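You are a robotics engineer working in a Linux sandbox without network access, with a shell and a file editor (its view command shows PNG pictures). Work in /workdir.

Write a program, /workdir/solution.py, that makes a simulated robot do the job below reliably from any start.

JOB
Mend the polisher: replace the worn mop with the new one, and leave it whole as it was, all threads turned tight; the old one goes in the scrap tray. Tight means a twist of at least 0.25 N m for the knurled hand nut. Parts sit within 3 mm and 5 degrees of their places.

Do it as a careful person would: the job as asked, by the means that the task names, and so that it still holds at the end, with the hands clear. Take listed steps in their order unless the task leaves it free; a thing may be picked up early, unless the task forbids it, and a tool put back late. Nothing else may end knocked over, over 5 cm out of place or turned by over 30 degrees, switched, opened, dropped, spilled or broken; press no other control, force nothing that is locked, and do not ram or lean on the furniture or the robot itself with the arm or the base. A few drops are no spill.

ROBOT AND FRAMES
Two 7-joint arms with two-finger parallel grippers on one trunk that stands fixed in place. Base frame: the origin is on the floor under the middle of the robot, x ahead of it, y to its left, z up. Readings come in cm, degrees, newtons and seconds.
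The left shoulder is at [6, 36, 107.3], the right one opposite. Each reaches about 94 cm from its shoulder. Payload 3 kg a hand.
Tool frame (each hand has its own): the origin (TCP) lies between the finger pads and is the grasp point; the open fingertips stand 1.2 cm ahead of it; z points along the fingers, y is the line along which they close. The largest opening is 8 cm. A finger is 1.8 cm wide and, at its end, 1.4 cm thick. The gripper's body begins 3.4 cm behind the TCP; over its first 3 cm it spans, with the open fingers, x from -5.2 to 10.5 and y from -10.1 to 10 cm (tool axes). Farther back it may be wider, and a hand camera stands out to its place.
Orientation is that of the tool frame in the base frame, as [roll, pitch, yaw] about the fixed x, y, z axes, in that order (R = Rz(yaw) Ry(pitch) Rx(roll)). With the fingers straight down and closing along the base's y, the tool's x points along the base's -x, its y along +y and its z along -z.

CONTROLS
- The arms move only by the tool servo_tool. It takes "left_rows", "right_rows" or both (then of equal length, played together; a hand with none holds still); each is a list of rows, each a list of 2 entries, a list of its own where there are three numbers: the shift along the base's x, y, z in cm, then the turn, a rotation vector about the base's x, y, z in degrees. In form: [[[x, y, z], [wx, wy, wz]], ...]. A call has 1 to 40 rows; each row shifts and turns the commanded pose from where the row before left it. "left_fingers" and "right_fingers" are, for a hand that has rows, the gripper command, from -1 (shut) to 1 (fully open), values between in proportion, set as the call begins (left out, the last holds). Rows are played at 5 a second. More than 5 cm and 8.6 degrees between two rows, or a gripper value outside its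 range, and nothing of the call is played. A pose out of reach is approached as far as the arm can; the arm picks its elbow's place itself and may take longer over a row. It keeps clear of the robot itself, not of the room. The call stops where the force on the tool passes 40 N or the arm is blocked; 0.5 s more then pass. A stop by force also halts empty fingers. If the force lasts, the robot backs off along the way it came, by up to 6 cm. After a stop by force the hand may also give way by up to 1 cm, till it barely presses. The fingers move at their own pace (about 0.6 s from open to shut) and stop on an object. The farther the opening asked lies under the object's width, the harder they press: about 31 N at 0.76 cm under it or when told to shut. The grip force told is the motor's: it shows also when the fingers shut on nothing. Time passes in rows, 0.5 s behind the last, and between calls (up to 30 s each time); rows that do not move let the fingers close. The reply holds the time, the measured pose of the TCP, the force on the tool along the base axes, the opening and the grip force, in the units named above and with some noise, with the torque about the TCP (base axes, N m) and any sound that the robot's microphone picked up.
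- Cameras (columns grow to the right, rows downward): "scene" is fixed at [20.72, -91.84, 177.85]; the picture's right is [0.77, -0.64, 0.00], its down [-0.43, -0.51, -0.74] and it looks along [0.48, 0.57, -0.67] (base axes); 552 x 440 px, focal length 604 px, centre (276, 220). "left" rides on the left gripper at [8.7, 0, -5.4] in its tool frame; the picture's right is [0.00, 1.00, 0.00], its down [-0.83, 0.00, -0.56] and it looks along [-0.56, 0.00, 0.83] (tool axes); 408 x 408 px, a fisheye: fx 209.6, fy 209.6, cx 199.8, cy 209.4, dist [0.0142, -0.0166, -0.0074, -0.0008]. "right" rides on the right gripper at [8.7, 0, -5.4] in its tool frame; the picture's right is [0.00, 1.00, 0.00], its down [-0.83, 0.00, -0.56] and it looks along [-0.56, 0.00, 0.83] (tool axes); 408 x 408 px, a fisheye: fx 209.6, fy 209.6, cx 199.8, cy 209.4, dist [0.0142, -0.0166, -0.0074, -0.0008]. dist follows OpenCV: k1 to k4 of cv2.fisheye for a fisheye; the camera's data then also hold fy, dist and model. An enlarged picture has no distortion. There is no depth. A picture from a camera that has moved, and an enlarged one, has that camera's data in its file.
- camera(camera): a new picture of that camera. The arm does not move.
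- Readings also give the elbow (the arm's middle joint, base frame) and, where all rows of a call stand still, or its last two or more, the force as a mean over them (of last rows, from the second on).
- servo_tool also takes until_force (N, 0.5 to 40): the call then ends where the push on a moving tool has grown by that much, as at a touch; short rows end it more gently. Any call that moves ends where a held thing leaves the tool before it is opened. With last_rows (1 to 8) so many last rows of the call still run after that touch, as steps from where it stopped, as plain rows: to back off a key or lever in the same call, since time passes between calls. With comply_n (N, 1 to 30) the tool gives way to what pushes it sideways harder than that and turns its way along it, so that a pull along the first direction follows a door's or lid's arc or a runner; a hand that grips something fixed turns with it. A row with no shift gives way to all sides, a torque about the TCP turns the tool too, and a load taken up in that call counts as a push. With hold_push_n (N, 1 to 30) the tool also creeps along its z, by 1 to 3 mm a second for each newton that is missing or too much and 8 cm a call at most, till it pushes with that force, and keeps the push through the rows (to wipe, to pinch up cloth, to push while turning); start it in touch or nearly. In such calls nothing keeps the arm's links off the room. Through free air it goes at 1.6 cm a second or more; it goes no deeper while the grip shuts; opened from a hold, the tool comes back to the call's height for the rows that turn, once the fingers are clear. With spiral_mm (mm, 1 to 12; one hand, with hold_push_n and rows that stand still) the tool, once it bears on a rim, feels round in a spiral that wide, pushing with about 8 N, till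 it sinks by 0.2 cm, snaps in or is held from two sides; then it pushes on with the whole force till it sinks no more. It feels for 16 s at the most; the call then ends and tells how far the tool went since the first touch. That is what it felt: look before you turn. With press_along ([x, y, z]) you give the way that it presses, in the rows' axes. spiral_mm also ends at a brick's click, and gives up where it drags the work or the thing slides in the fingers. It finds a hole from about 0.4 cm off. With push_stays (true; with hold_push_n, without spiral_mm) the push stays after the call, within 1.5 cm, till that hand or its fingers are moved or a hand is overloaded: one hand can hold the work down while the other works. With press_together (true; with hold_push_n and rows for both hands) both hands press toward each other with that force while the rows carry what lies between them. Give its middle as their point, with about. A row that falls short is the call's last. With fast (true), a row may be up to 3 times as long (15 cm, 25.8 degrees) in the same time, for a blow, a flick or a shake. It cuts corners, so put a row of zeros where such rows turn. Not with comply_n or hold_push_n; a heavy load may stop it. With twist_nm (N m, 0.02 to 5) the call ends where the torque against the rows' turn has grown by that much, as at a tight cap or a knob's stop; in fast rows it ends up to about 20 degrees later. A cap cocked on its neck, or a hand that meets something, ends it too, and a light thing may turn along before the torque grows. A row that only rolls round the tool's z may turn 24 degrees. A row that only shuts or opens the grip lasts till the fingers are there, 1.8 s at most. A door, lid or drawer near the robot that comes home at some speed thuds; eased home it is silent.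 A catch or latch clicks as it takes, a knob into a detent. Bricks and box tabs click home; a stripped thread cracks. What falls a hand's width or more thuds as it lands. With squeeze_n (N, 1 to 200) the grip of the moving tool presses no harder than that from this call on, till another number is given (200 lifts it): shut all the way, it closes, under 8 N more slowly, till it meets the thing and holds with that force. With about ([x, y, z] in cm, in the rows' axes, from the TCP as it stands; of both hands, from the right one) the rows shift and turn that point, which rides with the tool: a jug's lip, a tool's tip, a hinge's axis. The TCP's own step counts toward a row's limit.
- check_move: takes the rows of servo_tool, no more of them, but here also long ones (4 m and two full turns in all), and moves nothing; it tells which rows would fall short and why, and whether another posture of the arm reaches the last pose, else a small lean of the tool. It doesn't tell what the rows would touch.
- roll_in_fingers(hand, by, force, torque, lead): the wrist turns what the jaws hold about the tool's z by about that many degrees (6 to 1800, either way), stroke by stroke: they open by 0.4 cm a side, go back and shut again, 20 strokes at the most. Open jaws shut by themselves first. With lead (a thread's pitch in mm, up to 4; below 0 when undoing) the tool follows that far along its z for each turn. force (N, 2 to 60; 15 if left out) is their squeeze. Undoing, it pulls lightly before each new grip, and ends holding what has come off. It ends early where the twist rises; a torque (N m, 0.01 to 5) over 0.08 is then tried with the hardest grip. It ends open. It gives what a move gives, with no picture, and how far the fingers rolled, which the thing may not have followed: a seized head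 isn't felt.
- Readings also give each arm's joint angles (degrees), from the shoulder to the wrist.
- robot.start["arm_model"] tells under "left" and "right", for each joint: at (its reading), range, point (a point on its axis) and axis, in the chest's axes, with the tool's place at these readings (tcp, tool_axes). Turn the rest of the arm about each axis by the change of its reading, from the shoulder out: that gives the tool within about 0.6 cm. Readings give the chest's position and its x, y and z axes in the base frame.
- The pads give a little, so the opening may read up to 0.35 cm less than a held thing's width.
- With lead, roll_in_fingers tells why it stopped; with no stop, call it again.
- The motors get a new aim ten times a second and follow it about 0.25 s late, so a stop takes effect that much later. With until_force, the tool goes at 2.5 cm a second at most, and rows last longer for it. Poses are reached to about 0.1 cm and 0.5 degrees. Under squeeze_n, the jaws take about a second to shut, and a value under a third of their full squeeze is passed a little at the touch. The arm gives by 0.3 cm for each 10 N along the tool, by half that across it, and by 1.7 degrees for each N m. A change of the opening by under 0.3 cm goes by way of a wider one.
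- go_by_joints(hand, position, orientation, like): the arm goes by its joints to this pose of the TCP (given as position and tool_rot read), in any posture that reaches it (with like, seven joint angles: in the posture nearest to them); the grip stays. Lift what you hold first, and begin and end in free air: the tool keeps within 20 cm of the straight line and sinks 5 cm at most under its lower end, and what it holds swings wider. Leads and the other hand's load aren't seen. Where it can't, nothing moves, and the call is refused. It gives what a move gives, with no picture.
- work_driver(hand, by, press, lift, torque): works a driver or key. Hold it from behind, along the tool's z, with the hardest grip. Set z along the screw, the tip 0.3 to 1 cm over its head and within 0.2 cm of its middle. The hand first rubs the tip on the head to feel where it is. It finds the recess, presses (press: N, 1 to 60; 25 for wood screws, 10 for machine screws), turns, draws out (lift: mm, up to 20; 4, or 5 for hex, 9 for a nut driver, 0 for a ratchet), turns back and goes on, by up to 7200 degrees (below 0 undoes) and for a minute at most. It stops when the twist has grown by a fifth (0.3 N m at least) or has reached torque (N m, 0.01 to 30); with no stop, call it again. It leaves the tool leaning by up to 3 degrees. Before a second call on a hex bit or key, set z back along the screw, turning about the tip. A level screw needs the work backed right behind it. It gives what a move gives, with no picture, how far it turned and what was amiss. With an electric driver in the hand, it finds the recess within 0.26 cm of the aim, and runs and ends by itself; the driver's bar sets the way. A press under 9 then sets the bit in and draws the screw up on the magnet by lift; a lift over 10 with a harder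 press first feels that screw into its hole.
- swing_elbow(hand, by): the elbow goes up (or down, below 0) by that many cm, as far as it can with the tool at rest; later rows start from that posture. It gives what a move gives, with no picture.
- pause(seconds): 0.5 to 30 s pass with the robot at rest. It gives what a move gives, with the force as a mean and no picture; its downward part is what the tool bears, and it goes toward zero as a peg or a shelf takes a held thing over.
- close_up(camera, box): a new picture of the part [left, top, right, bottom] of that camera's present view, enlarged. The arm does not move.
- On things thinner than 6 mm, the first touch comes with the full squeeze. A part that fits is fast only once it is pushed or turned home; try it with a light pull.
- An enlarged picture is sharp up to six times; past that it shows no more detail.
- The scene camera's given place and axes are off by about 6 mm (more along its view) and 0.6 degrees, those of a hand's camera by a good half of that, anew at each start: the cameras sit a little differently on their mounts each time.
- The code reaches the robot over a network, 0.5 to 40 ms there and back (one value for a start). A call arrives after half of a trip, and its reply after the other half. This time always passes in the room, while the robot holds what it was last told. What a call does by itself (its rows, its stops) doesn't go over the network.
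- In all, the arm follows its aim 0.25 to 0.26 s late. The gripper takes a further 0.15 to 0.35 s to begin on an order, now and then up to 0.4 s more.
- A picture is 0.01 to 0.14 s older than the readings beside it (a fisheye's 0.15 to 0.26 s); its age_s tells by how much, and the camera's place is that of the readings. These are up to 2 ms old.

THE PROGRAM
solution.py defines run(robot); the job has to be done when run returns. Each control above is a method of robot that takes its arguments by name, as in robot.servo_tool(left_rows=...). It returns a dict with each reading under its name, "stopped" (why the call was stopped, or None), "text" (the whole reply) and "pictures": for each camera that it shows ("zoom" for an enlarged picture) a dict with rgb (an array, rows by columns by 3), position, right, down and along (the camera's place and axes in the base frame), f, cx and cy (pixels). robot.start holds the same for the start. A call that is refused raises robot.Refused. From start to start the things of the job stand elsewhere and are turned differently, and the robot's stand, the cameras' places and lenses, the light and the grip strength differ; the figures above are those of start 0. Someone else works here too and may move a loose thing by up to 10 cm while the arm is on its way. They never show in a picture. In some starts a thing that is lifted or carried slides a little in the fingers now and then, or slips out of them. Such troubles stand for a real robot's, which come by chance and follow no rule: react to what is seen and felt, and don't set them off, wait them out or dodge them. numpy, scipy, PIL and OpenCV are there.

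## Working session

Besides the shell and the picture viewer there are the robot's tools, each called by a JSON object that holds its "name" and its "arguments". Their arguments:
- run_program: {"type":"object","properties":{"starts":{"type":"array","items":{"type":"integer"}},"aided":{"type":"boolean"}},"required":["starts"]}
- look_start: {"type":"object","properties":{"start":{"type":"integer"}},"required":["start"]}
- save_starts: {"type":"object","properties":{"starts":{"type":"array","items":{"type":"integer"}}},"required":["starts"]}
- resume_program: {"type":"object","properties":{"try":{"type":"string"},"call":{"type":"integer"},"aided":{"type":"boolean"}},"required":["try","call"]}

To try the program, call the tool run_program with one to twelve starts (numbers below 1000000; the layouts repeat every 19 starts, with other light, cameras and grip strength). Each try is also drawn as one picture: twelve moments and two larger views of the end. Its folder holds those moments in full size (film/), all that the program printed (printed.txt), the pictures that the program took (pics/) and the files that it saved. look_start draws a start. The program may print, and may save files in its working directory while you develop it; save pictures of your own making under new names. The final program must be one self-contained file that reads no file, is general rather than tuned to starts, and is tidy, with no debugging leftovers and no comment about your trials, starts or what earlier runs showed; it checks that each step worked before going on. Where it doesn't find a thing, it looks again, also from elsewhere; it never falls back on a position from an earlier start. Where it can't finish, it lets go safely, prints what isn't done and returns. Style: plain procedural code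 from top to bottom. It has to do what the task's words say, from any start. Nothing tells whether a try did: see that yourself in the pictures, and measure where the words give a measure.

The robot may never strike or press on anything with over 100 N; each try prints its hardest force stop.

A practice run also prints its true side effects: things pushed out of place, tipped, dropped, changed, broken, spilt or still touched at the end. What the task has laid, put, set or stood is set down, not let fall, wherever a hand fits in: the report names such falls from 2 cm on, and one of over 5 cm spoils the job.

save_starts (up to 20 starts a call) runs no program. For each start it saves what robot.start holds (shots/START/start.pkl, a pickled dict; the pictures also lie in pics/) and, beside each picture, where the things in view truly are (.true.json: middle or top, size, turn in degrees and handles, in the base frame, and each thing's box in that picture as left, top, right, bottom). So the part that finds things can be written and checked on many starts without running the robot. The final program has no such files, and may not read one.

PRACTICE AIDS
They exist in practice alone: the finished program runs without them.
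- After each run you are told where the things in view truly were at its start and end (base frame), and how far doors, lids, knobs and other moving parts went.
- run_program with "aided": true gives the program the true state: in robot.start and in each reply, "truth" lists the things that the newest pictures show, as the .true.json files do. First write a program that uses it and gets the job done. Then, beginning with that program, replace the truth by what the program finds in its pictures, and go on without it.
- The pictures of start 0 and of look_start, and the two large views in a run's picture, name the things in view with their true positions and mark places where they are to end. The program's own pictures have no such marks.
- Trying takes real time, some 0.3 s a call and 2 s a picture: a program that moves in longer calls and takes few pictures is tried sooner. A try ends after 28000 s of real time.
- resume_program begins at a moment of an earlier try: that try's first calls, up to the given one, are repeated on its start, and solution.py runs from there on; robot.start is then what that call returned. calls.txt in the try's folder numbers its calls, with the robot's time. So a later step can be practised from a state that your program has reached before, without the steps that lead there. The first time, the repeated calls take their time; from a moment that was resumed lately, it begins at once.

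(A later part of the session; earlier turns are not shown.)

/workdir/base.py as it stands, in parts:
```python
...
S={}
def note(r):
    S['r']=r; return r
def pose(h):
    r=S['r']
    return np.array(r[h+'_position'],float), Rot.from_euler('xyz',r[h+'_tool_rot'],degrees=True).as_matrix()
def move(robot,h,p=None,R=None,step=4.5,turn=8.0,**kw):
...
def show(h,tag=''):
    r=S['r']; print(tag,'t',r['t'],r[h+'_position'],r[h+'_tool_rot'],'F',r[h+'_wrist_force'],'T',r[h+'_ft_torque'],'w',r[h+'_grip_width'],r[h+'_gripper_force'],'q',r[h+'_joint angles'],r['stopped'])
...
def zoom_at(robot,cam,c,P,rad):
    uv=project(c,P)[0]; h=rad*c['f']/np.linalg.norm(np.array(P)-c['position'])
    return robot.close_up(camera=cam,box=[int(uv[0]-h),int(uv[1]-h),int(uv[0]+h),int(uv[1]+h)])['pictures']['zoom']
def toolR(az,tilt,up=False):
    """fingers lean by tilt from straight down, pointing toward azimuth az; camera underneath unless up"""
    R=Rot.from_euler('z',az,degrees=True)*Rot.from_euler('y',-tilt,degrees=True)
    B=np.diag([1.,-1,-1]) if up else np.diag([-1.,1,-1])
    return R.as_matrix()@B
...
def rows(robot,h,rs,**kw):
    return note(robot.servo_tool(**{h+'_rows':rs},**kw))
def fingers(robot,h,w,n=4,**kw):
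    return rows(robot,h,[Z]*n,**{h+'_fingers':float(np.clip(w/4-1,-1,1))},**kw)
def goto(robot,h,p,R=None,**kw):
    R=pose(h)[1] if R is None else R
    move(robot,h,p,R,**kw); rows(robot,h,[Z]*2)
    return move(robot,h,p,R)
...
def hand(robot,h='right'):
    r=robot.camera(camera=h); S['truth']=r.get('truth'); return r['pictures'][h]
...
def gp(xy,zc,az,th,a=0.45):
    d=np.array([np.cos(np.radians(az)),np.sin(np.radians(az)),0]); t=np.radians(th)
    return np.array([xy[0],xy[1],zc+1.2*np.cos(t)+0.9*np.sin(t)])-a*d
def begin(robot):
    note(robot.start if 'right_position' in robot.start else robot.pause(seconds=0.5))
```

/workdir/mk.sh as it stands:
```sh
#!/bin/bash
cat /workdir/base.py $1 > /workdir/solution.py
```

View /workdir/runs/009_start1/film.png

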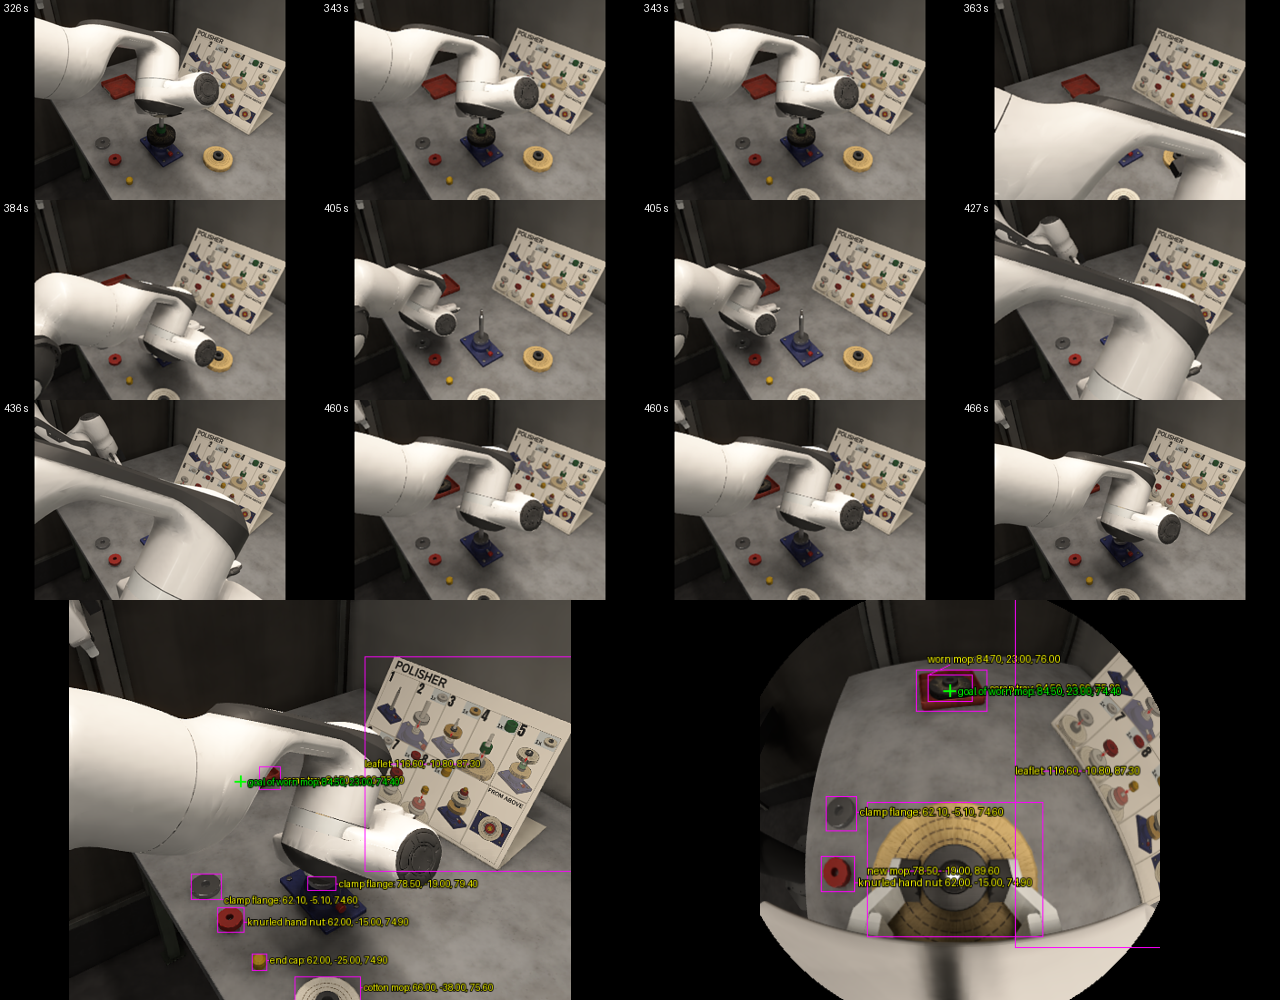

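```bash
cd /workdir; cat > e8.py <<'E'
def tr(robot,tag):
    hand(robot); print(tag,S['r']['t'],[(t['name'],t.get('centre'),t['yaw'],t.get('tilt')) for t in S['truth']])
def run(robot):
    begin(robot); h='right'
    move(robot,h,[66,-56,100],toolR(80,45,True)); tr(robot,'a')
    for i in range(4):
        note(robot.pause(seconds=15)); tr(robot,'b')
    move(robot,'left',[60,30,110]); tr(robot,'c')
    move(robot,h,gp((91.4,-34.7),97,30,60),toolR(30,60,True))
    move(robot,h,[66,-56,100],toolR(80,45,True)); tr(robot,'d')
    move(robot,h,gp((91.4,-34.7),97,30,60),toolR(30,60,True))
    goto(robot,h,gp((91.4,-34.7),76.15,30,60)); show(h); print(S['r']['text'])
    robot.camera(camera='left'); robot.camera(camera='scene')
    move(robot,h,gp((91.4,-34.7),97,30,60),toolR(30,60,True))
    move(robot,h,[66,-56,100],toolR(80,45,True)); tr(robot,'e')
E
./mk.sh e8.py
```

```text
(no output)
```

{"name": "resume_program", "arguments": {"try": "008_start1", "call": 203, "aided": true}}

```text
start 1: the program ran to its end; ended at 519 s after 24 calls; force stops 0; side effects: none; picture: runs/010_start1/film.png
truly, at the start (base frame, cm): new mop middle [91.4, -34.7, 75.6], turned -147.0 degrees; cotton mop middle [78.5, -19.0, 86.8], turned -90.0 degrees; clamp flange middle [78.5, -19.0, 89.0], turned -90.0 degrees; knurled hand nut middle [78.5, -19.0, 90.5], turned -90.0 degrees; end cap middle [78.5, -19.0, 92.4], turned -90.0 degrees; worn mop middle [78.5, -19.0, 81.6], turned -90.0 degrees; scrap tray top [84.5, 23.0, 74.4], turned -90.0 degrees
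truly, at the end (base frame, cm): clamp flange middle [78.5, -19.0, 79.4], turned -90.0 degrees; new mop middle [91.5, -34.7, 75.6], turned -147.0 degrees; spacer middle [67.6, -70.0, 75.0], turned -109.0 degrees; cotton mop middle [66.0, -38.0, 75.6], turned -90.0 degrees; clamp flange middle [62.1, -5.1, 74.6], turned -90.0 degrees; knurled hand nut middle [62.0, -15.0, 74.9], turned 89.0 degrees; end cap middle [62.0, -25.0, 74.9], turned -90.0 degrees; worn mop middle [84.7, 23.0, 76.0], turned -75.0 degrees; scrap tray top [84.5, 23.0, 74.4], turned -90.0 degrees; scrap tray middle [84.5, 23.0, 75.2], turned -90.0 degrees
 nut', [62.0, -15.0, 74.9], 89.0, 0), ('end cap', [62.0, -25.0, 74.9], -90.0, 0), ('worn mop', [84.7, 23.0, 76.0], -75.0, 0), ('scrap tray', None, -90.0, None), ('scrap tray', [84.5, 23.0, 75.2], -90.0, 0)]
c 502.4 [('clamp flange', [78.5, -19.0, 79.4], -90.0, 0), ('new mop', [91.4, -34.7, 75.6], -147.0, 0), ('spacer', [67.6, -70.0, 75.0], -109.0, 0), ('cotton mop', [66.0, -38.0, 75.6], -90.0, 0), ('clamp flange', [62.1, -5.1, 74.6], -90.0, 0), ('knurled hand nut', [62.0, -15.0, 74.9], 89.0, 0), ('end cap', [62.0, -25.0, 74.9], -90.0, 0), ('worn mop', [84.7, 23.0, 76.0], -75.0, 0), ('scrap tray', None, -90.0, None), ('scrap tray', [84.5, 23.0, 75.2], -90.0, 0)]
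d 508.2 [('clamp flange', [78.5, -19.0, 79.4], -90.0, 0), ('new mop', [91.4, -34.7, 75.6], -147.0, 0), ('spacer', [67.6, -70.0, 75.0], -109.0, 0), ('cotton mop', [66.0, -38.0, 75.6], -90.0, 0), ('clamp flange', [62.1, -5.1, 74.6], -90.0, 0), ('knurled hand nut', [62.0, -15.0, 74.9], 89.0, 0), ('end cap', [62.0, -25.0, 74.9], -90.0, 0), ('worn mop', [84.7, 23.0, 76.0], -75.0, 0), ('scrap tray', None, -90.0, None), ('scrap tray', [84.5, 23.0, 75.2], -90.0, 0)]
 t 513.7 [91.04, -35.0, 77.55] [179.8, -60.1, 30.3] F [0.4, 0.7, 0.5] T [0.03, 0.02, 0.0] w 5.45 0.1 q [-7.9, 72.4, 14.4, 57.6, 89.8, 20.3, 59.9] None
t: 513.7
left_position: [59.99, 30.15, 109.9]
left_tool_rot: [179.8, 19.8, 169.6]
left_wrist_force: [-0.3, 0.4, 0.8]
left_ft_torque: [-0.01, -0.01, -0.02]
left_grip_width: 5.53
left_gripper_force: 0.1
left_joint angles: [-2.1, -11.0, 7.9, 133.1, 4.5, 38.1, -7.6]
left_elbow: [7.81, 35.1, 139.85]
right_position: [91.04, -35.0, 77.55]
right_tool_rot: [179.8, -60.1, 30.3]
right_wrist_force: [0.4, 0.7, 0.5]
right_ft_torque: [0.03, 0.02, 0.0]
right_grip_width: 5.45
right_gripper_force: 0.1
right_joint angles: [-7.9, 72.4, 14.4, 57.6, 89.8, 20.3, 59.9]
right_elbow: [38.3, -38.43, 109.33]
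right joints allow a turn about the tool's z of: [50.0, -270.0]
chest position: [0.01, 0.01, 107.31]
chest axes: [[1.0, 0.0, 0.0], [0.0, 1.0, 0.0], [0.0, 0.0, 1.0]]
e 518.5 [('clamp flange', [78.5, -19.0, 79.4], -90.0, 0), ('new mop', [91.5, -34.7, 75.6], -147.0, 0), ('spacer', [67.6, -70.0, 75.0], -109.0, 0), ('cotton mop', [66.0, -38.0, 75.6], -90.0, 0), ('clamp flange', [62.1, -5.1, 74.6], -90.0, 0), ('knurled hand nut', [62.0, -15.0, 74.9], 89.0, 0), ('end cap', [62.0, -25.0, 74.9], -90.0, 0), ('worn mop', [84.7, 23.0, 76.0], -75.0, 0), ('scrap tray', None, -90.0, None), ('scrap tray', [84.5, 23.0, 75.2], -90.0, 0)]
```

```bash
cd /workdir/runs/010*; cat printed.txt | grep -E "^[a-e] " | cut -c1-420
```

```text
a 437.5 [('clamp flange', [78.5, -19.0, 79.4], -90.0, 0), ('new mop', [91.4, -34.7, 75.6], -147.0, 0), ('spacer', [67.6, -70.0, 75.0], -109.0, 0), ('cotton mop', [66.0, -38.0, 75.6], -90.0, 0), ('clamp flange', [62.1, -5.1, 74.6], -90.0, 0), ('knurled hand nut', [62.0, -15.0, 74.9], 89.0, 0), ('end cap', [62.0, -25.0, 74.9], -90.0, 0), ('worn mop', [84.7, 23.0, 76.0], -75.0, 0), ('scrap tray', None, -90.0, None), ('s
b 453.1 [('clamp flange', [78.5, -19.0, 79.4], -90.0, 0), ('new mop', [91.4, -34.7, 75.6], -147.0, 0), ('spacer', [67.6, -70.0, 75.0], -109.0, 0), ('cotton mop', [66.0, -38.0, 75.6], -90.0, 0), ('clamp flange', [62.1, -5.1, 74.6], -90.0, 0), ('knurled hand nut', [62.0, -15.0, 74.9], 89.0, 0), ('end cap', [62.0, -25.0, 74.9], -90.0, 0), ('worn mop', [84.7, 23.0, 76.0], -75.0, 0), ('scrap tray', None, -90.0, None), ('s
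b 468.6 [('clamp flange', [78.5, -19.0, 79.4], -90.0, 0), ('new mop', [91.4, -34.7, 75.6], -147.0, 0), ('spacer', [67.6, -70.0, 75.0], -109.0, 0), ('cotton mop', [66.0, -38.0, 75.6], -90.0, 0), ('clamp flange', [62.1, -5.1, 74.6], -90.0, 0), ('knurled hand nut', [62.0, -15.0, 74.9], 89.0, 0), ('end cap', [62.0, -25.0, 74.9], -90.0, 0), ('worn mop', [84.7, 23.0, 76.0], -75.0, 0), ('scrap tray', None, -90.0, None), ('s
b 484.2 [('clamp flange', [78.5, -19.0, 79.4], -90.0, 0), ('new mop', [91.4, -34.7, 75.6], -147.0, 0), ('spacer', [67.6, -70.0, 75.0], -109.0, 0), ('cotton mop', [66.0, -38.0, 75.6], -90.0, 0), ('clamp flange', [62.1, -5.1, 74.6], -90.0, 0), ('knurled hand nut', [62.0, -15.0, 74.9], 89.0, 0), ('end cap', [62.0, -25.0, 74.9], -90.0, 0), ('worn mop', [84.7, 23.0, 76.0], -75.0, 0), ('scrap tray', None, -90.0, None), ('s
b 499.8 [('clamp flange', [78.5, -19.0, 79.4], -90.0, 0), ('new mop', [91.4, -34.7, 75.6], -147.0, 0), ('spacer', [67.6, -70.0, 75.0], -109.0, 0), ('cotton mop', [66.0, -38.0, 75.6], -90.0, 0), ('clamp flange', [62.1, -5.1, 74.6], -90.0, 0), ('knurled hand nut', [62.0, -15.0, 74.9], 89.0, 0), ('end cap', [62.0, -25.0, 74.9], -90.0, 0), ('worn mop', [84.7, 23.0, 76.0], -75.0, 0), ('scrap tray', None, -90.0, None), ('s
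c 502.4 [('clamp flange', [78.5, -19.0, 79.4], -90.0, 0), ('new mop', [91.4, -34.7, 75.6], -147.0, 0), ('spacer', [67.6, -70.0, 75.0], -109.0, 0), ('cotton mop', [66.0, -38.0, 75.6], -90.0, 0), ('clamp flange', [62.1, -5.1, 74.6], -90.0, 0), ('knurled hand nut', [62.0, -15.0, 74.9], 89.0, 0), ('end cap', [62.0, -25.0, 74.9], -90.0, 0), ('worn mop', [84.7, 23.0, 76.0], -75.0, 0), ('scrap tray', None, -90.0, None), ('s
d 508.2 [('clamp flange', [78.5, -19.0, 79.4], -90.0, 0), ('new mop', [91.4, -34.7, 75.6], -147.0, 0), ('spacer', [67.6, -70.0, 75.0], -109.0, 0), ('cotton mop', [66.0, -38.0, 75.6], -90.0, 0), ('clamp flange', [62.1, -5.1, 74.6], -90.0, 0), ('knurled hand nut', [62.0, -15.0, 74.9], 89.0, 0), ('end cap', [62.0, -25.0, 74.9], -90.0, 0), ('worn mop', [84.7, 23.0, 76.0], -75.0, 0), ('scrap tray', None, -90.0, None), ('s
e 518.5 [('clamp flange', [78.5, -19.0, 79.4], -90.0, 0), ('new mop', [91.5, -34.7, 75.6], -147.0, 0), ('spacer', [67.6, -70.0, 75.0], -109.0, 0), ('cotton mop', [66.0, -38.0, 75.6], -90.0, 0), ('clamp flange', [62.1, -5.1, 74.6], -90.0, 0), ('knurled hand nut', [62.0, -15.0, 74.9], 89.0, 0), ('end cap', [62.0, -25.0, 74.9], -90.0, 0), ('worn mop', [84.7, 23.0, 76.0], -75.0, 0), ('scrap tray', None, -90.0, None), ('s
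```

```bash
cd /workdir/runs/; ls 009_start1/pics | grep png | tr '\n' ' '; echo; ls 008_start1/pics | grep png| tr '\n' ' '; echo; ls 009_start1/film; sed -n 128,160p 008_start1/calls.txt | tr '\n' ';'; echo;  sed -n 128,160p 009_start1/calls.txt | tr '\n' ';'; for f in $(ls 008_start1/pics | grep zoom.png); do cmp -s 008_start1/pics/$f 009_start1/pics/$f || echo diff $f; done
```

```text
231_scene.png 237_right.png 238_zoom.png 247_right.png 248_zoom.png 254_right.png 
127_zoom.png 128_scene.png 139_right.png 140_zoom.png 146_right.png 147_zoom.png 152_right.png 153_zoom.png 157_right.png 158_zoom.png 169_right.png 170_zoom.png 175_right.png 176_zoom.png 182_right.png 183_zoom.png 184_zoom.png 189_right.png 190_zoom.png 201_right.png 202_zoom.png 205_scene.png 206_zoom.png 210_left.png 211_zoom.png 227_left.png 228_zoom.png 229_scene.png 
00_326s.png
01_343s.png
02_343s.png
03_363s.png
04_384s.png
05_405s.png
06_405s.png
07_427s.png
08_436s.png
09_460s.png
10_460s.png
11_466s.png
128 349.7 s servo_tool;129 351.9 s servo_tool;130 351.9 s camera;131 351.9 s close_up;132 354.7 s servo_tool;133 357.4 s servo_tool;134 360.2 s servo_tool;135 360.2 s camera;136 360.2 s close_up;137 362.6 s servo_tool;138 363.5 s servo_tool;139 364.3 s servo_tool;140 365.8 s servo_tool;141 366.7 s servo_tool;142 367.5 s servo_tool;143 369.7 s servo_tool;144 371.4 s servo_tool;145 372.5 s servo_tool;146 372.6 s camera;147 372.6 s close_up;148 374.0 s servo_tool;149 376.3 s servo_tool;150 377.2 s servo_tool;151 378.0 s servo_tool;152 378.0 s camera;153 378.1 s close_up;154 383.3 s servo_tool;155 384.2 s servo_tool;156 385.0 s servo_tool;157 387.1 s servo_tool;158 387.2 s camera;159 387.2 s close_up;160 387.2 s close_up;
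128 349.7 s servo_tool;129 351.9 s servo_tool;130 351.9 s camera;131 351.9 s close_up;132 354.7 s servo_tool;133 357.4 s servo_tool;134 360.2 s servo_tool;135 360.2 s camera;136 360.2 s close_up;137 362.6 s servo_tool;138 363.6 s servo_tool;139 364.4 s servo_tool;140 365.9 s servo_tool;141 366.9 s servo_tool;142 367.6 s servo_tool;143 370.6 s servo_tool;144 372.5 s servo_tool;145 373.4 s servo_tool;146 373.5 s camera;147 373.5 s close_up;148 374.9 s servo_tool;149 377.2 s servo_tool;150 378.1 s servo_tool;151 378.9 s servo_tool;152 378.9 s camera;153 378.9 s close_up;154 384.4 s servo_tool;155 385.4 s servo_tool;156 386.1 s servo_tool;157 388.3 s servo_tool;158 388.3 s camera;159 388.3 s close_up;160 388.4 s close_up;diff 127_zoom.png
diff 140_zoom.png
diff 147_zoom.png
diff 153_zoom.png
diff 158_zoom.png
diff 170_zoom.png
diff 176_zoom.png
diff 183_zoom.png
diff 184_zoom.png
diff 190_zoom.png
diff 202_zoom.png
diff 206_zoom.png
diff 211_zoom.png
diff 228_zoom.png
```

```bash
cd /workdir; cat > e8.py <<'E'
def run(robot):
    print(robot.start['text']); begin(robot); h='right'
    k=hand(robot); print([(t['name'],t.get('centre'),t['yaw'],t.get('tilt')) for t in S['truth']])
    zoom_at(robot,h,k,pose(h)[0],4)
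E
./mk.sh e8.py
```

```text
(no output)
```

{"name": "resume_program", "arguments": {"try": "009_start1", "call": 142, "aided": true}}

```text
start 1: the program ran to its end; ended at 368 s after 2 calls; force stops 0; side effects: ph spacer is still touched; picture: runs/011_start1/film.png
truly, at the start (base frame, cm): new mop middle [91.4, -34.7, 75.6], turned -147.0 degrees; cotton mop middle [78.5, -19.0, 86.8], turned -90.0 degrees; clamp flange middle [78.5, -19.0, 89.0], turned -90.0 degrees; knurled hand nut middle [78.5, -19.0, 90.5], turned -90.0 degrees; end cap middle [78.5, -19.0, 92.4], turned -90.0 degrees; worn mop middle [78.5, -19.0, 81.6], turned -90.0 degrees; scrap tray top [84.5, 23.0, 74.4], turned -90.0 degrees
truly, at the end (base frame, cm): clamp flange middle [78.5, -19.0, 79.4], turned -90.0 degrees; new mop middle [91.4, -34.7, 75.6], turned -147.0 degrees; spacer middle [65.9, -54.0, 76.1], turned -89.0 degrees; cotton mop middle [66.0, -38.0, 75.6], turned -90.0 degrees; clamp flange middle [62.1, -5.1, 74.6], turned -90.0 degrees; knurled hand nut middle [62.0, -15.0, 74.9], turned 89.0 degrees; end cap middle [62.0, -25.0, 74.9], turned -90.0 degrees; worn mop middle [78.5, -19.0, 81.6], turned -90.0 degrees; scrap tray top [84.5, 23.0, 74.4], turned -90.0 degrees
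t: 367.5
left_position: [57.21, 20.68, 120.33]
left_tool_rot: [180.0, 0.0, 180.0]
left_wrist_force: [-0.9, -0.4, -0.4]
left_ft_torque: [0.01, 0.01, 0.0]
left_grip_width: 8.01
left_gripper_force: 0.1
left_joint angles: [9.9, -5.2, 6.4, 105.0, 0.6, 80.1, 16.2]
left_elbow: [11.38, 34.49, 139.28]
right_position: [65.9, -54.4, 77.24]
right_tool_rot: [179.7, -49.9, 80.3]
right_wrist_force: [0.6, 0.0, -0.5]
right_ft_torque: [0.03, -0.04, 0.0]
right_grip_width: 3.04
right_gripper_force: 37.6
right_joint angles: [-24.3, 50.8, -5.4, 91.1, 54.7, 71.4, 37.0]
right_elbow: [32.6, -48.77, 121.1]
right joints allow a turn about the tool's z of: [80.0, -300.0]
chest position: [0.01, 0.01, 107.31]
chest axes: [[1.0, 0.0, 0.0], [0.0, 1.0, 0.0], [0.0, 0.0, 1.0]]
[('clamp flange', [78.5, -19.0, 79.4], -90.0, 0), ('new mop', [91.4, -34.7, 75.6], -147.0, 0), ('spacer', [65.9, -54.0, 76.1], -89.0, 0), ('cotton mop', [66.0, -38.0, 75.6], -90.0, 0), ('clamp flange', [62.1, -5.1, 74.6], -90.0, 0), ('knurled hand nut', [62.0, -15.0, 74.9], 89.0, 0), ('end cap', [62.0, -25.0, 74.9], -90.0, 0), ('worn mop', [78.5, -19.0, 81.6], -90.0, 0), ('scrap tray', None, -90.0, None)]
```

```bash
cd /workdir; cat > e7.py <<'E'
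def sh(h,tag=''):
    r=S['r']; print(tag,r[h+'_position'],r[h+'_tool_rot'],'F',r.get(h+'_mean force',r[h+'_wrist_force']),'T',r[h+'_ft_torque'],'w',r[h+'_grip_width'],(r['stopped'] or '')[:20], r.get('heard',''))
def where(robot,name):
    hand(robot); return [t for t in S['truth'] if t['name']==name][-1]
def pick(robot,h,name,zc,az,th,w,a=0.45):
    R=toolR(az,th,True); xy=where(robot,name)['centre']
    move(robot,h,gp(xy,97,az,th,a),R,right_fingers=w/4-1)
    goto(robot,h,gp(xy,zc+6,az,th,a),R)
    k=hand(robot); zoom_at(robot,h,k,[xy[0],xy[1],76],6)
    goto(robot,h,gp(xy,zc,az,th,a),R,until_force=8)
    r=fingers(robot,h,0,6); sh(h,'grip '+name)
    move(robot,h,pose(h)[0]*[1,1,0]+100*up,step=2)
def thread(robot,h,p0,ztop,zend,R,name,probe=False):
    move(robot,h,p0*[1,1,0]+100*up,R,step=2)
    goto(robot,h,p0*[1,1,0]+ztop*up,R); sh(h,'above')
    k=hand(robot); zoom_at(robot,h,k,pose(h)[0],3); print([(t['centre'],t['tilt']) for t in S['truth'] if t['name']==name])
    n=0
    while pose(h)[0][2]>zend+0.1 and n<3:
        r=rows(robot,h,[[[0,0,-0.25],[0,0,0]]]*6+[Z]*2,until_force=15); sh(h,'  in')
        if r['stopped']: n+=1
        if probe and pose(h)[0][2]<87:
            probe=False
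            for d in [[0.05,0,0],[0,0.05,0]]:
                for s in [1]*3+[-1]*6+[1]*3:
                    rows(robot,h,[[(np.array(d)*s).tolist(),[0,0,0]],Z,Z,Z,Z]); sh(h,'     probe')
    print(where(robot,name))
def run(robot):
    begin(robot); h='right'
    move(robot,'left',[60,30,110])
    A=np.array([78.5,-19,0])
    pick(robot,h,'new mop',76.15,30,60,5.5)
    R=toolR(80,60,True)
    thread(robot,h,gp(A+[0.15,0,0],0,80,60),97,83.5,R,'new mop',True)
    if pose(h)[0][2]>84: return
    fingers(robot,h,5.5); move(robot,h,pose(h)[0]*[1,1,0]+98*up,until_force=8)
    move(robot,h,[66,-56,100],toolR(80,45,True))
    pick(robot,h,'spacer',74.8,50,50,5.5)
    R=toolR(80,50,True)
    thread(robot,h,gp(A+[0,0.15,0],0,80,50),95.5,85.4,R,'spacer')
    if pose(h)[0][2]>86: return
    fingers(robot,h,5.5); move(robot,h,pose(h)[0]*[1,1,0]+98*up,until_force=8)
    move(robot,h,[66,-40,100],toolR(80,45,True))
    pick(robot,h,'cotton mop',76.15,80,50,5.5)
    thread(robot,h,gp(A+[0,-0.25,0],0,80,50),97,88.8,R,'cotton mop')
    if pose(h)[0][2]>89.3: return
    fingers(robot,h,5.5); move(robot,h,pose(h)[0]*[1,1,0]+98*up,until_force=8)
E
./mk.sh e7.py
```

```text
(no output)
```

{"name": "resume_program", "arguments": {"try": "008_start1", "call": 203, "aided": true}}

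```text
start 1: the program ran to its end; ended at 617 s after 113 calls; force stops 0; side effects: none; picture: runs/012_start1/film.png
truly, at the start (base frame, cm): new mop middle [91.4, -34.7, 75.6], turned -147.0 degrees; cotton mop middle [78.5, -19.0, 86.8], turned -90.0 degrees; clamp flange middle [78.5, -19.0, 89.0], turned -90.0 degrees; knurled hand nut middle [78.5, -19.0, 90.5], turned -90.0 degrees; end cap middle [78.5, -19.0, 92.4], turned -90.0 degrees; worn mop middle [78.5, -19.0, 81.6], turned -90.0 degrees; scrap tray top [84.5, 23.0, 74.4], turned -90.0 degrees
truly, at the end (base frame, cm): new mop middle [78.5, -19.0, 81.6], turned -95.0 degrees; spacer middle [78.5, -19.0, 84.2], turned -80.0 degrees; cotton mop middle [78.5, -19.1, 86.8], turned -89.0 degrees; clamp flange middle [62.1, -5.1, 74.6], turned -90.0 degrees; knurled hand nut middle [62.0, -15.0, 74.9], turned 89.0 degrees; end cap middle [62.0, -25.0, 74.9], turned -90.0 degrees; worn mop middle [84.7, 23.0, 76.0], turned -75.0 degrees; scrap tray top [84.5, 23.0, 74.4], turned -90.0 degrees; leaflet middle [116.6, -10.8, 87.3], turned -82.0 degrees; scrap tray middle [84.5, 23.0, 75.2], turned -90.0 degrees
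] [-179.6, -59.9, 79.7] F [-7.45, -2.57, 1.16] T [0.01, 0.06, 0.06] w 3.52  
  in [78.48, -19.44, 83.64] [-179.6, -59.9, 79.6] F [-7.8, -2.78, 1.47] T [-0.01, 0.05, 0.07] w 3.52  
  in [78.47, -19.46, 83.5] [-179.7, -59.9, 79.7] F [-5.2, -1.7, -0.3] T [0.01, -0.05, 0.08] w 3.52 stopped in row 5 (ri 
{'name': 'new mop', 'centre': [78.6, -19.0, 81.6], 'size': [10.0, 10.0, 3.2], 'yaw': -94.0, 'tilt': 1, 'foot_top_z': [80.0, 83.3]}
grip spacer [67.32, -70.41, 76.22] [-179.6, -50.4, 50.0] F [0.02, -0.12, -0.13] T [0.01, 0.01, 0.02] w 3.04  
above [78.41, -19.3, 95.44] [179.8, -50.1, 80.1] F [-0.7, 0.6, -0.5] T [-0.02, 0.02, -0.02] w 3.04  
[([78.5, -18.8, 94.2], 0)]
  in [78.36, -19.31, 94.0] [179.8, -50.1, 80.1] F [0.23, 0.38, -0.21] T [0.01, -0.01, 0.02] w 3.04  
  in [78.35, -19.32, 92.5] [179.8, -50.1, 80.1] F [0.15, 0.12, -0.17] T [0.0, -0.01, 0.06] w 3.04  
  in [78.39, -19.47, 90.92] [179.7, -50.0, 80.1] F [1.09, -2.32, -0.48] T [-0.03, -0.06, -0.02] w 3.04  
  in [78.39, -19.47, 89.51] [179.7, -50.1, 80.1] F [0.38, -2.81, 0.36] T [0.02, -0.01, -0.02] w 3.04  
  in [78.42, -19.49, 87.95] [179.7, -50.1, 80.1] F [0.34, -3.19, -0.06] T [-0.03, -0.01, 0.0] w 3.04  
  in [78.42, -19.48, 86.52] [179.7, -50.1, 80.0] F [0.06, -3.11, 0.78] T [-0.01, 0.02, -0.04] w 3.04  
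  in [78.46, -19.48, 85.43] [179.9, -50.0, 80.0] F [-2.78, -3.45, 9.36] T [0.06, 0.1, 0.02] w 3.04  
{'name': 'spacer', 'centre': [78.5, -19.0, 84.2], 'size': [3.2, 3.2, 2.0], 'yaw': -80.0, 'tilt': 0, 'foot_top_z': [83.2, 85.2]}
grip cotton mop [65.9, -38.46, 77.56] [-179.8, -49.9, 79.7] F [-0.06, 0.05, 0.13] T [0.01, -0.01, -0.01] w 3.44  
above [78.39, -19.62, 97.11] [180.0, -49.9, 80.1] F [-0.3, -0.4, -0.7] T [0.0, -0.01, 0.0] w 3.44  
[([78.5, -19.1, 95.2], 0)]
  in [78.39, -19.59, 95.64] [180.0, -49.9, 80.1] F [-0.04, -0.04, -0.88] T [0.0, 0.02, -0.04] w 3.44  
  in [78.36, -19.57, 94.12] [180.0, -49.9, 80.1] F [0.21, 0.1, -0.52] T [0.05, 0.0, -0.04] w 3.44  
  in [78.41, -19.59, 92.6] [180.0, -49.9, 80.1] F [0.12, 0.38, -0.72] T [-0.01, -0.02, 0.03] w 3.44  
  in [78.39, -19.56, 91.15] [179.9, -50.0, 80.2] F [-0.15, -0.04, -0.42] T [0.02, 0.01, 0.02] w 3.44  
  in [78.37, -19.55, 89.68] [179.9, -50.0, 80.3] F [0.78, 1.87, -0.33] T [0.02, 0.0, -0.03] w 3.44  
  in [78.41, -19.58, 88.7] [-179.9, -50.1, 80.1] F [-3.39, 0.23, 10.98] T [0.02, 0.24, 0.03] w 3.44  
{'name': 'cotton mop', 'centre': [78.5, -19.1, 86.8], 'size': [10.0, 10.0, 3.2], 'yaw': -89.0, 'tilt': 0, 'foot_top_z': [85.2, 88.4]}
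```

```bash
cd /workdir/runs/012*; cat printed.txt | cut -c1-190 | head -45; tail -3 calls.txt
```

```text
grip new mop [91.03, -34.93, 77.47] [180.0, -60.0, 29.9] F [-0.08, -0.05, 0.05] T [-0.01, -0.01, 0.0] w 3.51  
above [78.66, -19.36, 97.02] [179.7, -60.0, 80.5] F [-0.3, 0.4, -0.9] T [-0.03, 0.02, 0.0] w 3.52  
[([78.8, -18.9, 95.1], 0)]
  in [78.71, -19.37, 95.57] [179.7, -60.0, 80.4] F [0.01, -0.41, -0.71] T [0.0, 0.0, 0.0] w 3.52  
  in [78.59, -19.39, 94.11] [179.8, -60.0, 79.9] F [-0.12, 0.18, -0.9] T [0.02, 0.01, 0.03] w 3.52  
  in [78.53, -19.4, 92.77] [-179.8, -59.9, 79.6] F [-3.09, -0.61, 1.93] T [-0.04, 0.12, -0.02] w 3.52  
  in [78.5, -19.41, 91.16] [-179.5, -59.8, 79.4] F [-8.45, -2.32, 1.58] T [-0.03, 0.18, 0.03] w 3.52  
  in [78.49, -19.45, 89.66] [-179.8, -59.9, 79.7] F [-8.27, -2.72, 1.61] T [-0.02, 0.08, 0.1] w 3.52  
  in [78.47, -19.44, 88.19] [-179.6, -59.9, 79.7] F [-7.63, -2.78, 1.57] T [0.02, 0.03, 0.06] w 3.52  
  in [78.47, -19.46, 86.6] [-179.5, -59.9, 79.6] F [-8.01, -2.71, 0.76] T [0.01, 0.02, 0.0] w 3.52  
     probe [78.47, -19.46, 86.59] [-179.5, -59.9, 79.6] F [-7.87, -2.58, 0.48] T [0.03, 0.06, 0.06] w 3.52  
     probe [78.47, -19.46, 86.57] [-179.4, -59.9, 79.6] F [-10.08, -2.22, 1.22] T [-0.01, 0.07, 0.06] w 3.52  
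     probe [78.47, -19.46, 86.55] [-179.4, -59.9, 79.6] F [-10.06, -2.3, 0.69] T [-0.03, 0.08, 0.07] w 3.52  
     probe [78.47, -19.45, 86.56] [-179.4, -59.9, 79.6] F [-10.06, -2.17, 0.86] T [0.05, 0.02, 0.06] w 3.52  
     probe [78.47, -19.45, 86.54] [-179.5, -59.9, 79.6] F [-7.96, -2.54, 1.2] T [0.0, 0.08, 0.07] w 3.52  
     probe [78.47, -19.45, 86.52] [-179.5, -59.9, 79.6] F [-7.84, -2.74, 0.63] T [-0.01, 0.03, 0.07] w 3.52  
     probe [78.46, -19.45, 86.53] [-179.6, -59.9, 79.6] F [-5.13, -1.25, -1.17] T [-0.02, 0.01, 0.07] w 3.52  
     probe [78.46, -19.44, 86.55] [-179.8, -59.9, 79.7] F [-2.69, -1.39, -1.7] T [-0.03, 0.0, 0.02] w 3.52  
     probe [78.45, -19.44, 86.55] [-179.8, -59.9, 79.7] F [-2.63, -1.43, -1.47] T [-0.01, 0.03, -0.02] w 3.52  
     probe [78.46, -19.44, 86.56] [-179.8, -59.9, 79.7] F [-3.01, -1.2, -1.04] T [0.02, -0.03, 0.01] w 3.52  
     probe [78.46, -19.45, 86.55] [-179.6, -59.9, 79.7] F [-5.64, -1.2, 0.23] T [-0.04, 0.05, 0.03] w 3.52  
     probe [78.47, -19.45, 86.54] [-179.5, -59.8, 79.6] F [-7.39, -2.35, -0.48] T [0.0, 0.03, 0.02] w 3.52  
     probe [78.47, -19.45, 86.54] [-179.5, -59.8, 79.6] F [-7.37, -2.76, -0.59] T [-0.02, 0.04, 0.03] w 3.52  
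     probe [78.46, -19.44, 86.54] [-179.6, -59.8, 79.6] F [-7.19, -3.87, -0.56] T [0.01, 0.0, 0.06] w 3.52  
     probe [78.46, -19.43, 86.53] [-179.6, -59.8, 79.6] F [-7.85, -4.42, 0.85] T [-0.03, 0.03, 0.07] w 3.52  
     probe [78.46, -19.43, 86.52] [-179.6, -59.8, 79.6] F [-8.08, -4.32, 0.4] T [-0.01, 0.04, 0.07] w 3.52  
     probe [78.46, -19.44, 86.52] [-179.5, -59.8, 79.6] F [-7.33, -2.77, -0.82] T [0.0, 0.01, 0.05] w 3.52  
     probe [78.46, -19.44, 86.52] [-179.5, -59.8, 79.6] F [-7.06, -2.49, -1.07] T [-0.03, 0.04, 0.06] w 3.52  
     probe [78.46, -19.44, 86.52] [-179.5, -59.8, 79.6] F [-6.99, -2.37, -0.8] T [0.06, 0.02, 0.02] w 3.52  
     probe [78.46, -19.45, 86.52] [-179.6, -59.9, 79.6] F [-4.82, -1.05, -1.31] T [0.0, 0.03, 0.04] w 3.52  
     probe [78.47, -19.45, 86.52] [-179.5, -59.9, 79.6] F [-6.82, -0.76, -0.61] T [0.0, 0.0, 0.04] w 3.52  
     probe [78.47, -19.45, 86.52] [-179.5, -59.9, 79.6] F [-6.97, -1.08, -1.05] T [0.0, 0.05, 0.03] w 3.52  
     probe [78.47, -19.45, 86.52] [-179.5, -59.8, 79.6] F [-7.16, -2.63, -0.69] T [0.0, 0.04, 0.07] w 3.52  
     probe [78.47, -19.45, 86.53] [-179.5, -59.8, 79.6] F [-7.02, -2.62, -0.84] T [-0.04, 0.01, 0.02] w 3.52  
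  in [78.47, -19.46, 85.13] [-179.6, -59.9, 79.7] F [-7.45, -2.57, 1.16] T [0.01, 0.06, 0.06] w 3.52  
  in [78.48, -19.44, 83.64] [-179.6, -59.9, 79.6] F [-7.8, -2.78, 1.47] T [-0.01, 0.05, 0.07] w 3.52  
  in [78.47, -19.46, 83.5] [-179.7, -59.9, 79.7] F [-5.2, -1.7, -0.3] T [0.01, -0.05, 0.08] w 3.52 stopped in row 5 (ri 
{'name': 'new mop', 'centre': [78.6, -19.0, 81.6], 'size': [10.0, 10.0, 3.2], 'yaw': -94.0, 'tilt': 1, 'foot_top_z': [80.0, 83.3]}
grip spacer [67.32, -70.41, 76.22] [-179.6, -50.4, 50.0] F [0.02, -0.12, -0.13] T [0.01, 0.01, 0.02] w 3.04  
above [78.41, -19.3, 95.44] [179.8, -50.1, 80.1] F [-0.7, 0.6, -0.5] T [-0.02, 0.02, -0.02] w 3.04  
[([78.5, -18.8, 94.2], 0)]
  in [78.36, -19.31, 94.0] [179.8, -50.1, 80.1] F [0.23, 0.38, -0.21] T [0.01, -0.01, 0.02] w 3.04  
  in [78.35, -19.32, 92.5] [179.8, -50.1, 80.1] F [0.15, 0.12, -0.17] T [0.0, -0.01, 0.06] w 3.04  
  in [78.39, -19.47, 90.92] [179.7, -50.0, 80.1] F [1.09, -2.32, -0.48] T [-0.03, -0.06, -0.02] w 3.04  
  in [78.39, -19.47, 89.51] [179.7, -50.1, 80.1] F [0.38, -2.81, 0.36] T [0.02, -0.01, -0.02] w 3.04  
314 610.1 s camera
315 612.5 s servo_tool
316 616.8 s servo_tool
```

```bash
cd /workdir; python3 - <<'E'
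s=open('e7.py').read()
s=s[:s.index('def run(robot)')]
s+='''
def vpick(robot,h,name,z,w):
    R=toolR(180,0,True); move(robot,h,[64,-15,100],R,right_fingers=w/4-1); xy=[t for t in (hand(robot) and S['truth']) if t['name']==name and t['centre'][2]<77][0]['centre']
    goto(robot,h,[xy[0],xy[1],z+5],R)
    k=hand(robot); zoom_at(robot,h,k,[xy[0],xy[1],75],5)
    goto(robot,h,[xy[0],xy[1],z],R,until_force=8)
    r=fingers(robot,h,0,6); sh(h,'grip '+name)
    move(robot,h,pose(h)[0]*[1,1,0]+98*up,step=2)
def run(robot):
    begin(robot); h='right'
    A=np.array([78.5,-19,0]); R=toolR(180,0,True)
    move(robot,h,A+102*up,R); k=hand(robot); zoom_at(robot,h,k,A+90*up,6); print([(t['name'],t.get('centre')) for t in S['truth']])
    vpick(robot,h,'clamp flange',75.4,8)
    thread(robot,h,A+[0.1,0,0],95,89.8,R,'clamp flange')
    fingers(robot,h,8); move(robot,h,pose(h)[0]*[1,1,0]+98*up,until_force=8)
    vpick(robot,h,'knurled hand nut',75.5,6.5)
    thread(robot,h,A+[0.0,0.1,0],95,91.2,R,'knurled hand nut')
    for i in range(5):
        r=note(robot.roll_in_fingers(hand=h,by=540,force=20,lead=1.75,torque=0.4)); sh(h,'roll'); print({k:v for k,v in r.items() if not k.startswith(('left','right','chest','truth','text'))})
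        print(where(robot,'knurled hand nut'))
        if r['stopped']: break
        goto(robot,h,A+pose(h)[0][2]*up,R)
'''
open('e9.py','w').write(s)
E
./mk.sh e9.py
```

```text
(no output)
```

{"name": "resume_program", "arguments": {"try": "012_start1", "call": 316, "aided": true}}

```text
start 1: the program ran to its end; ended at 881 s after 74 calls; force stops 0; side effects: none; picture: runs/013_start1/film.png
truly, at the start (base frame, cm): new mop middle [91.4, -34.7, 75.6], turned -147.0 degrees; cotton mop middle [78.5, -19.0, 86.8], turned -90.0 degrees; clamp flange middle [78.5, -19.0, 89.0], turned -90.0 degrees; knurled hand nut middle [78.5, -19.0, 90.5], turned -90.0 degrees; end cap middle [78.5, -19.0, 92.4], turned -90.0 degrees; worn mop middle [78.5, -19.0, 81.6], turned -90.0 degrees; scrap tray top [84.5, 23.0, 74.4], turned -90.0 degrees
truly, at the end (base frame, cm): new mop middle [78.5, -19.0, 81.6], turned -97.0 degrees; spacer middle [67.6, -70.0, 75.0], turned -109.0 degrees; cotton mop middle [66.0, -38.0, 75.6], turned -90.0 degrees; clamp flange middle [78.5, -19.0, 83.8], turned -90.0 degrees; knurled hand nut middle [78.5, -19.0, 90.5], turned 88.0 degrees; end cap middle [62.0, -25.0, 74.9], turned -90.0 degrees; worn mop middle [84.7, 23.0, 76.0], turned -75.0 degrees; scrap tray top [84.5, 23.0, 74.4], turned -90.0 degrees; leaflet middle [116.6, -10.8, 87.3], turned -82.0 degrees; scrap tray middle [84.5, 23.0, 75.2], turned -90.0 degrees
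8.53, -18.85, 95.01] [-179.9, 0.0, 180.0] F [0.8, 0.2, -0.3] T [0.02, 0.01, 0.0] w 4.32  
[([78.5, -18.9, 94.4], 0)]
  in [78.49, -18.9, 93.58] [-179.9, 0.0, 180.0] F [-0.19, 0.04, -0.32] T [0.01, 0.0, 0.02] w 4.32  
  in [78.51, -19.0, 92.24] [179.9, 0.0, 179.9] F [-4.06, -2.57, 3.93] T [0.03, 0.06, 0.02] w 4.32  
  in [78.51, -19.0, 92.23] [179.9, 0.1, 179.9] F [-2.5, -2.6, 1.3] T [0.08, -0.08, 0.02] w 4.32 stopped in row 5 (ri 
  in [78.51, -19.0, 92.23] [179.8, 0.0, 179.9] F [-2.6, -1.9, -0.5] T [0.03, -0.02, -0.01] w 4.32 stopped in row 5 (ri 
  in [78.51, -19.0, 92.23] [179.8, 0.1, 179.9] F [-2.4, -2.9, 0.5] T [0.07, -0.03, 0.0] w 4.32 stopped in row 5 (ri 
{'name': 'knurled hand nut', 'centre': [78.5, -19.0, 91.5], 'size': [4.4, 4.4, 1.8], 'yaw': 89.0, 'tilt': 0, 'foot_top_z': [90.6, 92.4]}
roll [78.49, -19.01, 92.05] [179.2, -0.1, 179.8] F [0.04, -0.01, 0.07] T [0.01, -0.02, 0.0] w 6.65  
{'stopped': None, 't': 725.5, 'fingers rolled': 540.0, 'strokes': 5, 'pictures': {}}
{'name': 'knurled hand nut', 'centre': [78.5, -19.0, 91.3], 'size': [4.4, 4.4, 1.8], 'yaw': -91.0, 'tilt': 0, 'foot_top_z': [90.4, 92.2]}
roll [78.51, -19.02, 91.84] [179.3, -0.2, 179.7] F [-0.03, -0.14, -0.16] T [-0.02, 0.01, -0.03] w 6.64  
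{'stopped': None, 't': 771.7, 'fingers rolled': 540.0, 'strokes': 5, 'pictures': {}}
{'name': 'knurled hand nut', 'centre': [78.5, -19.0, 91.0], 'size': [4.4, 4.4, 1.8], 'yaw': 88.0, 'tilt': 0, 'foot_top_z': [90.1, 91.9]}
roll [78.53, -18.99, 91.56] [-179.2, -0.1, -179.9] F [0.25, -0.1, -0.05] T [0.0, -0.01, 0.01] w 6.64  
{'stopped': None, 't': 817.4, 'fingers rolled': 540.0, 'strokes': 5, 'pictures': {}}
{'name': 'knurled hand nut', 'centre': [78.5, -19.0, 90.8], 'size': [4.4, 4.4, 1.8], 'yaw': -93.0, 'tilt': 0, 'foot_top_z': [89.9, 91.7]}
roll [78.53, -19.01, 91.27] [-179.7, 0.1, 180.0] F [0.09, -0.17, -0.07] T [-0.03, -0.02, 0.03] w 6.64  
{'stopped': None, 't': 863.6, 'fingers rolled': 540.0, 'strokes': 5, 'pictures': {}}
{'name': 'knurled hand nut', 'centre': [78.5, -19.0, 90.5], 'size': [4.4, 4.4, 1.8], 'yaw': 88.0, 'tilt': 0, 'foot_top_z': [89.6, 91.4]}
roll [78.58, -19.0, 91.26] [-179.9, 0.1, 162.5] F [0.04, 0.12, 0.1] T [0.01, 0.01, 0.01] w 6.62 the twist at the wri 
{'stopped': 'the twist at the wrist rose to the torque asked for', 't': 880.8, 'fingers rolled': 17.0, 'strokes': 2, 'pictures': {}}
{'name': 'knurled hand nut', 'centre': [78.5, -19.0, 90.5], 'size': [4.4, 4.4, 1.8], 'yaw': 88.0, 'tilt': 0, 'foot_top_z': [89.6, 91.4]}
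```

```bash
cd /workdir/runs/013*; cat printed.txt | cut -c1-290 | head -20; tail -3 calls.txt
```

```text
[('new mop', [78.5, -19.0, 81.6]), ('spacer', [67.6, -70.0, 75.0]), ('cotton mop', [66.0, -38.0, 75.6]), ('clamp flange', [62.1, -5.1, 74.6]), ('knurled hand nut', [62.0, -15.0, 74.9]), ('end cap', [62.0, -25.0, 74.9]), ('worn mop', [84.7, 23.0, 76.0]), ('scrap tray', None), ('leaflet', [1
grip clamp flange [62.07, -5.11, 75.4] [-179.8, 0.1, 180.0] F [-0.01, 0.2, 0.23] T [-0.04, 0.02, 0.0] w 5.35  
above [78.56, -19.05, 95.02] [179.9, -0.3, -180.0] F [-0.4, 0.1, -0.7] T [-0.01, 0.02, 0.0] w 5.35  
[([78.5, -19.0, 94.2], 0)]
  in [78.63, -19.07, 93.53] [179.8, 0.4, 180.0] F [0.01, 0.01, -0.67] T [0.02, 0.01, 0.02] w 5.35  
  in [78.66, -19.06, 92.03] [179.8, 0.4, 180.0] F [0.19, 0.11, -0.45] T [-0.03, -0.03, 0.02] w 5.35  
  in [78.6, -19.02, 90.64] [179.8, 0.3, 180.0] F [-2.69, 0.4, 1.24] T [0.02, 0.04, -0.02] w 5.35  
  in [78.58, -19.04, 89.02] [179.8, 0.3, 180.0] F [-3.62, 1.34, 0.87] T [0.0, 0.06, 0.0] w 5.35  
{'name': 'clamp flange', 'centre': [78.6, -19.0, 88.2], 'size': [5.4, 5.4, 1.2], 'yaw': -90.0, 'tilt': 0, 'foot_top_z': [87.6, 88.8]}
grip knurled hand nut [61.99, -15.0, 75.56] [-179.6, 0.0, -179.7] F [-0.07, -0.01, 0.2] T [-0.01, -0.01, -0.03] w 4.32  
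above [78.53, -18.85, 95.01] [-179.9, 0.0, 180.0] F [0.8, 0.2, -0.3] T [0.02, 0.01, 0.0] w 4.32  
[([78.5, -18.9, 94.4], 0)]
  in [78.49, -18.9, 93.58] [-179.9, 0.0, 180.0] F [-0.19, 0.04, -0.32] T [0.01, 0.0, 0.02] w 4.32  
  in [78.51, -19.0, 92.24] [179.9, 0.0, 179.9] F [-4.06, -2.57, 3.93] T [0.03, 0.06, 0.02] w 4.32  
  in [78.51, -19.0, 92.23] [179.9, 0.1, 179.9] F [-2.5, -2.6, 1.3] T [0.08, -0.08, 0.02] w 4.32 stopped in row 5 (ri 
  in [78.51, -19.0, 92.23] [179.8, 0.0, 179.9] F [-2.6, -1.9, -0.5] T [0.03, -0.02, -0.01] w 4.32 stopped in row 5 (ri 
  in [78.51, -19.0, 92.23] [179.8, 0.1, 179.9] F [-2.4, -2.9, 0.5] T [0.07, -0.03, 0.0] w 4.32 stopped in row 5 (ri 
{'name': 'knurled hand nut', 'centre': [78.5, -19.0, 91.5], 'size': [4.4, 4.4, 1.8], 'yaw': 89.0, 'tilt': 0, 'foot_top_z': [90.6, 92.4]}
roll [78.49, -19.01, 92.05] [179.2, -0.1, 179.8] F [0.04, -0.01, 0.07] T [0.01, -0.02, 0.0] w 6.65  
{'stopped': None, 't': 725.5, 'fingers rolled': 540.0, 'strokes': 5, 'pictures': {}}
388 866.0 s servo_tool
389 880.8 s roll_in_fingers
390 880.9 s camera
```

```bash
cd /workdir; cat > e10.py <<'E'
import pickle
def run(robot):
    begin(robot); h='right'; D={'truth':robot.start['truth']}
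    A=np.array([t for t in robot.start['truth'] if t['name']=='end cap'][0]['centre'])*[1,1,0]
    move(robot,'left',[62,34,110]); rows(robot,'left',[Z]*2); D['left']=hand(robot,'left')
    D['survey']=[]
    for p in [(66,-6,108),(66,-42,108)]:
        move(robot,h,p); rows(robot,h,[Z]*2); D['survey'].append(hand(robot))
    D['scene']=robot.camera(camera='scene')['pictures']['scene']
    D['cal']=[]
    for az,th,z in [(180,0,106),(270,0,99),(355,0,102),(265,0,104),(180,0,99),(110,0,100),(80,50,98),(80,60,106),(50,50,101)]:
        move(robot,h,A+z*up,toolR(az,th,True)); rows(robot,h,[Z]*3)
        k=hand(robot); D['cal'].append(zoom_at(robot,h,k,A+87.2*up,5.5))
    r=robot.check_move(right_rows=[[[10,0,-20],[0,0,0]]]); print({k:v for k,v in r.items() if k!='truth'})
    r=robot.check_move(right_rows=[[[30,0,0],[0,0,0]],[[0,0,-20],[0,0,0]]]); print({k:v for k,v in r.items() if k!='truth'})
    pickle.dump(D,open('D.pkl','wb'))
E
./mk.sh e10.py
```

```text
(no output)
```

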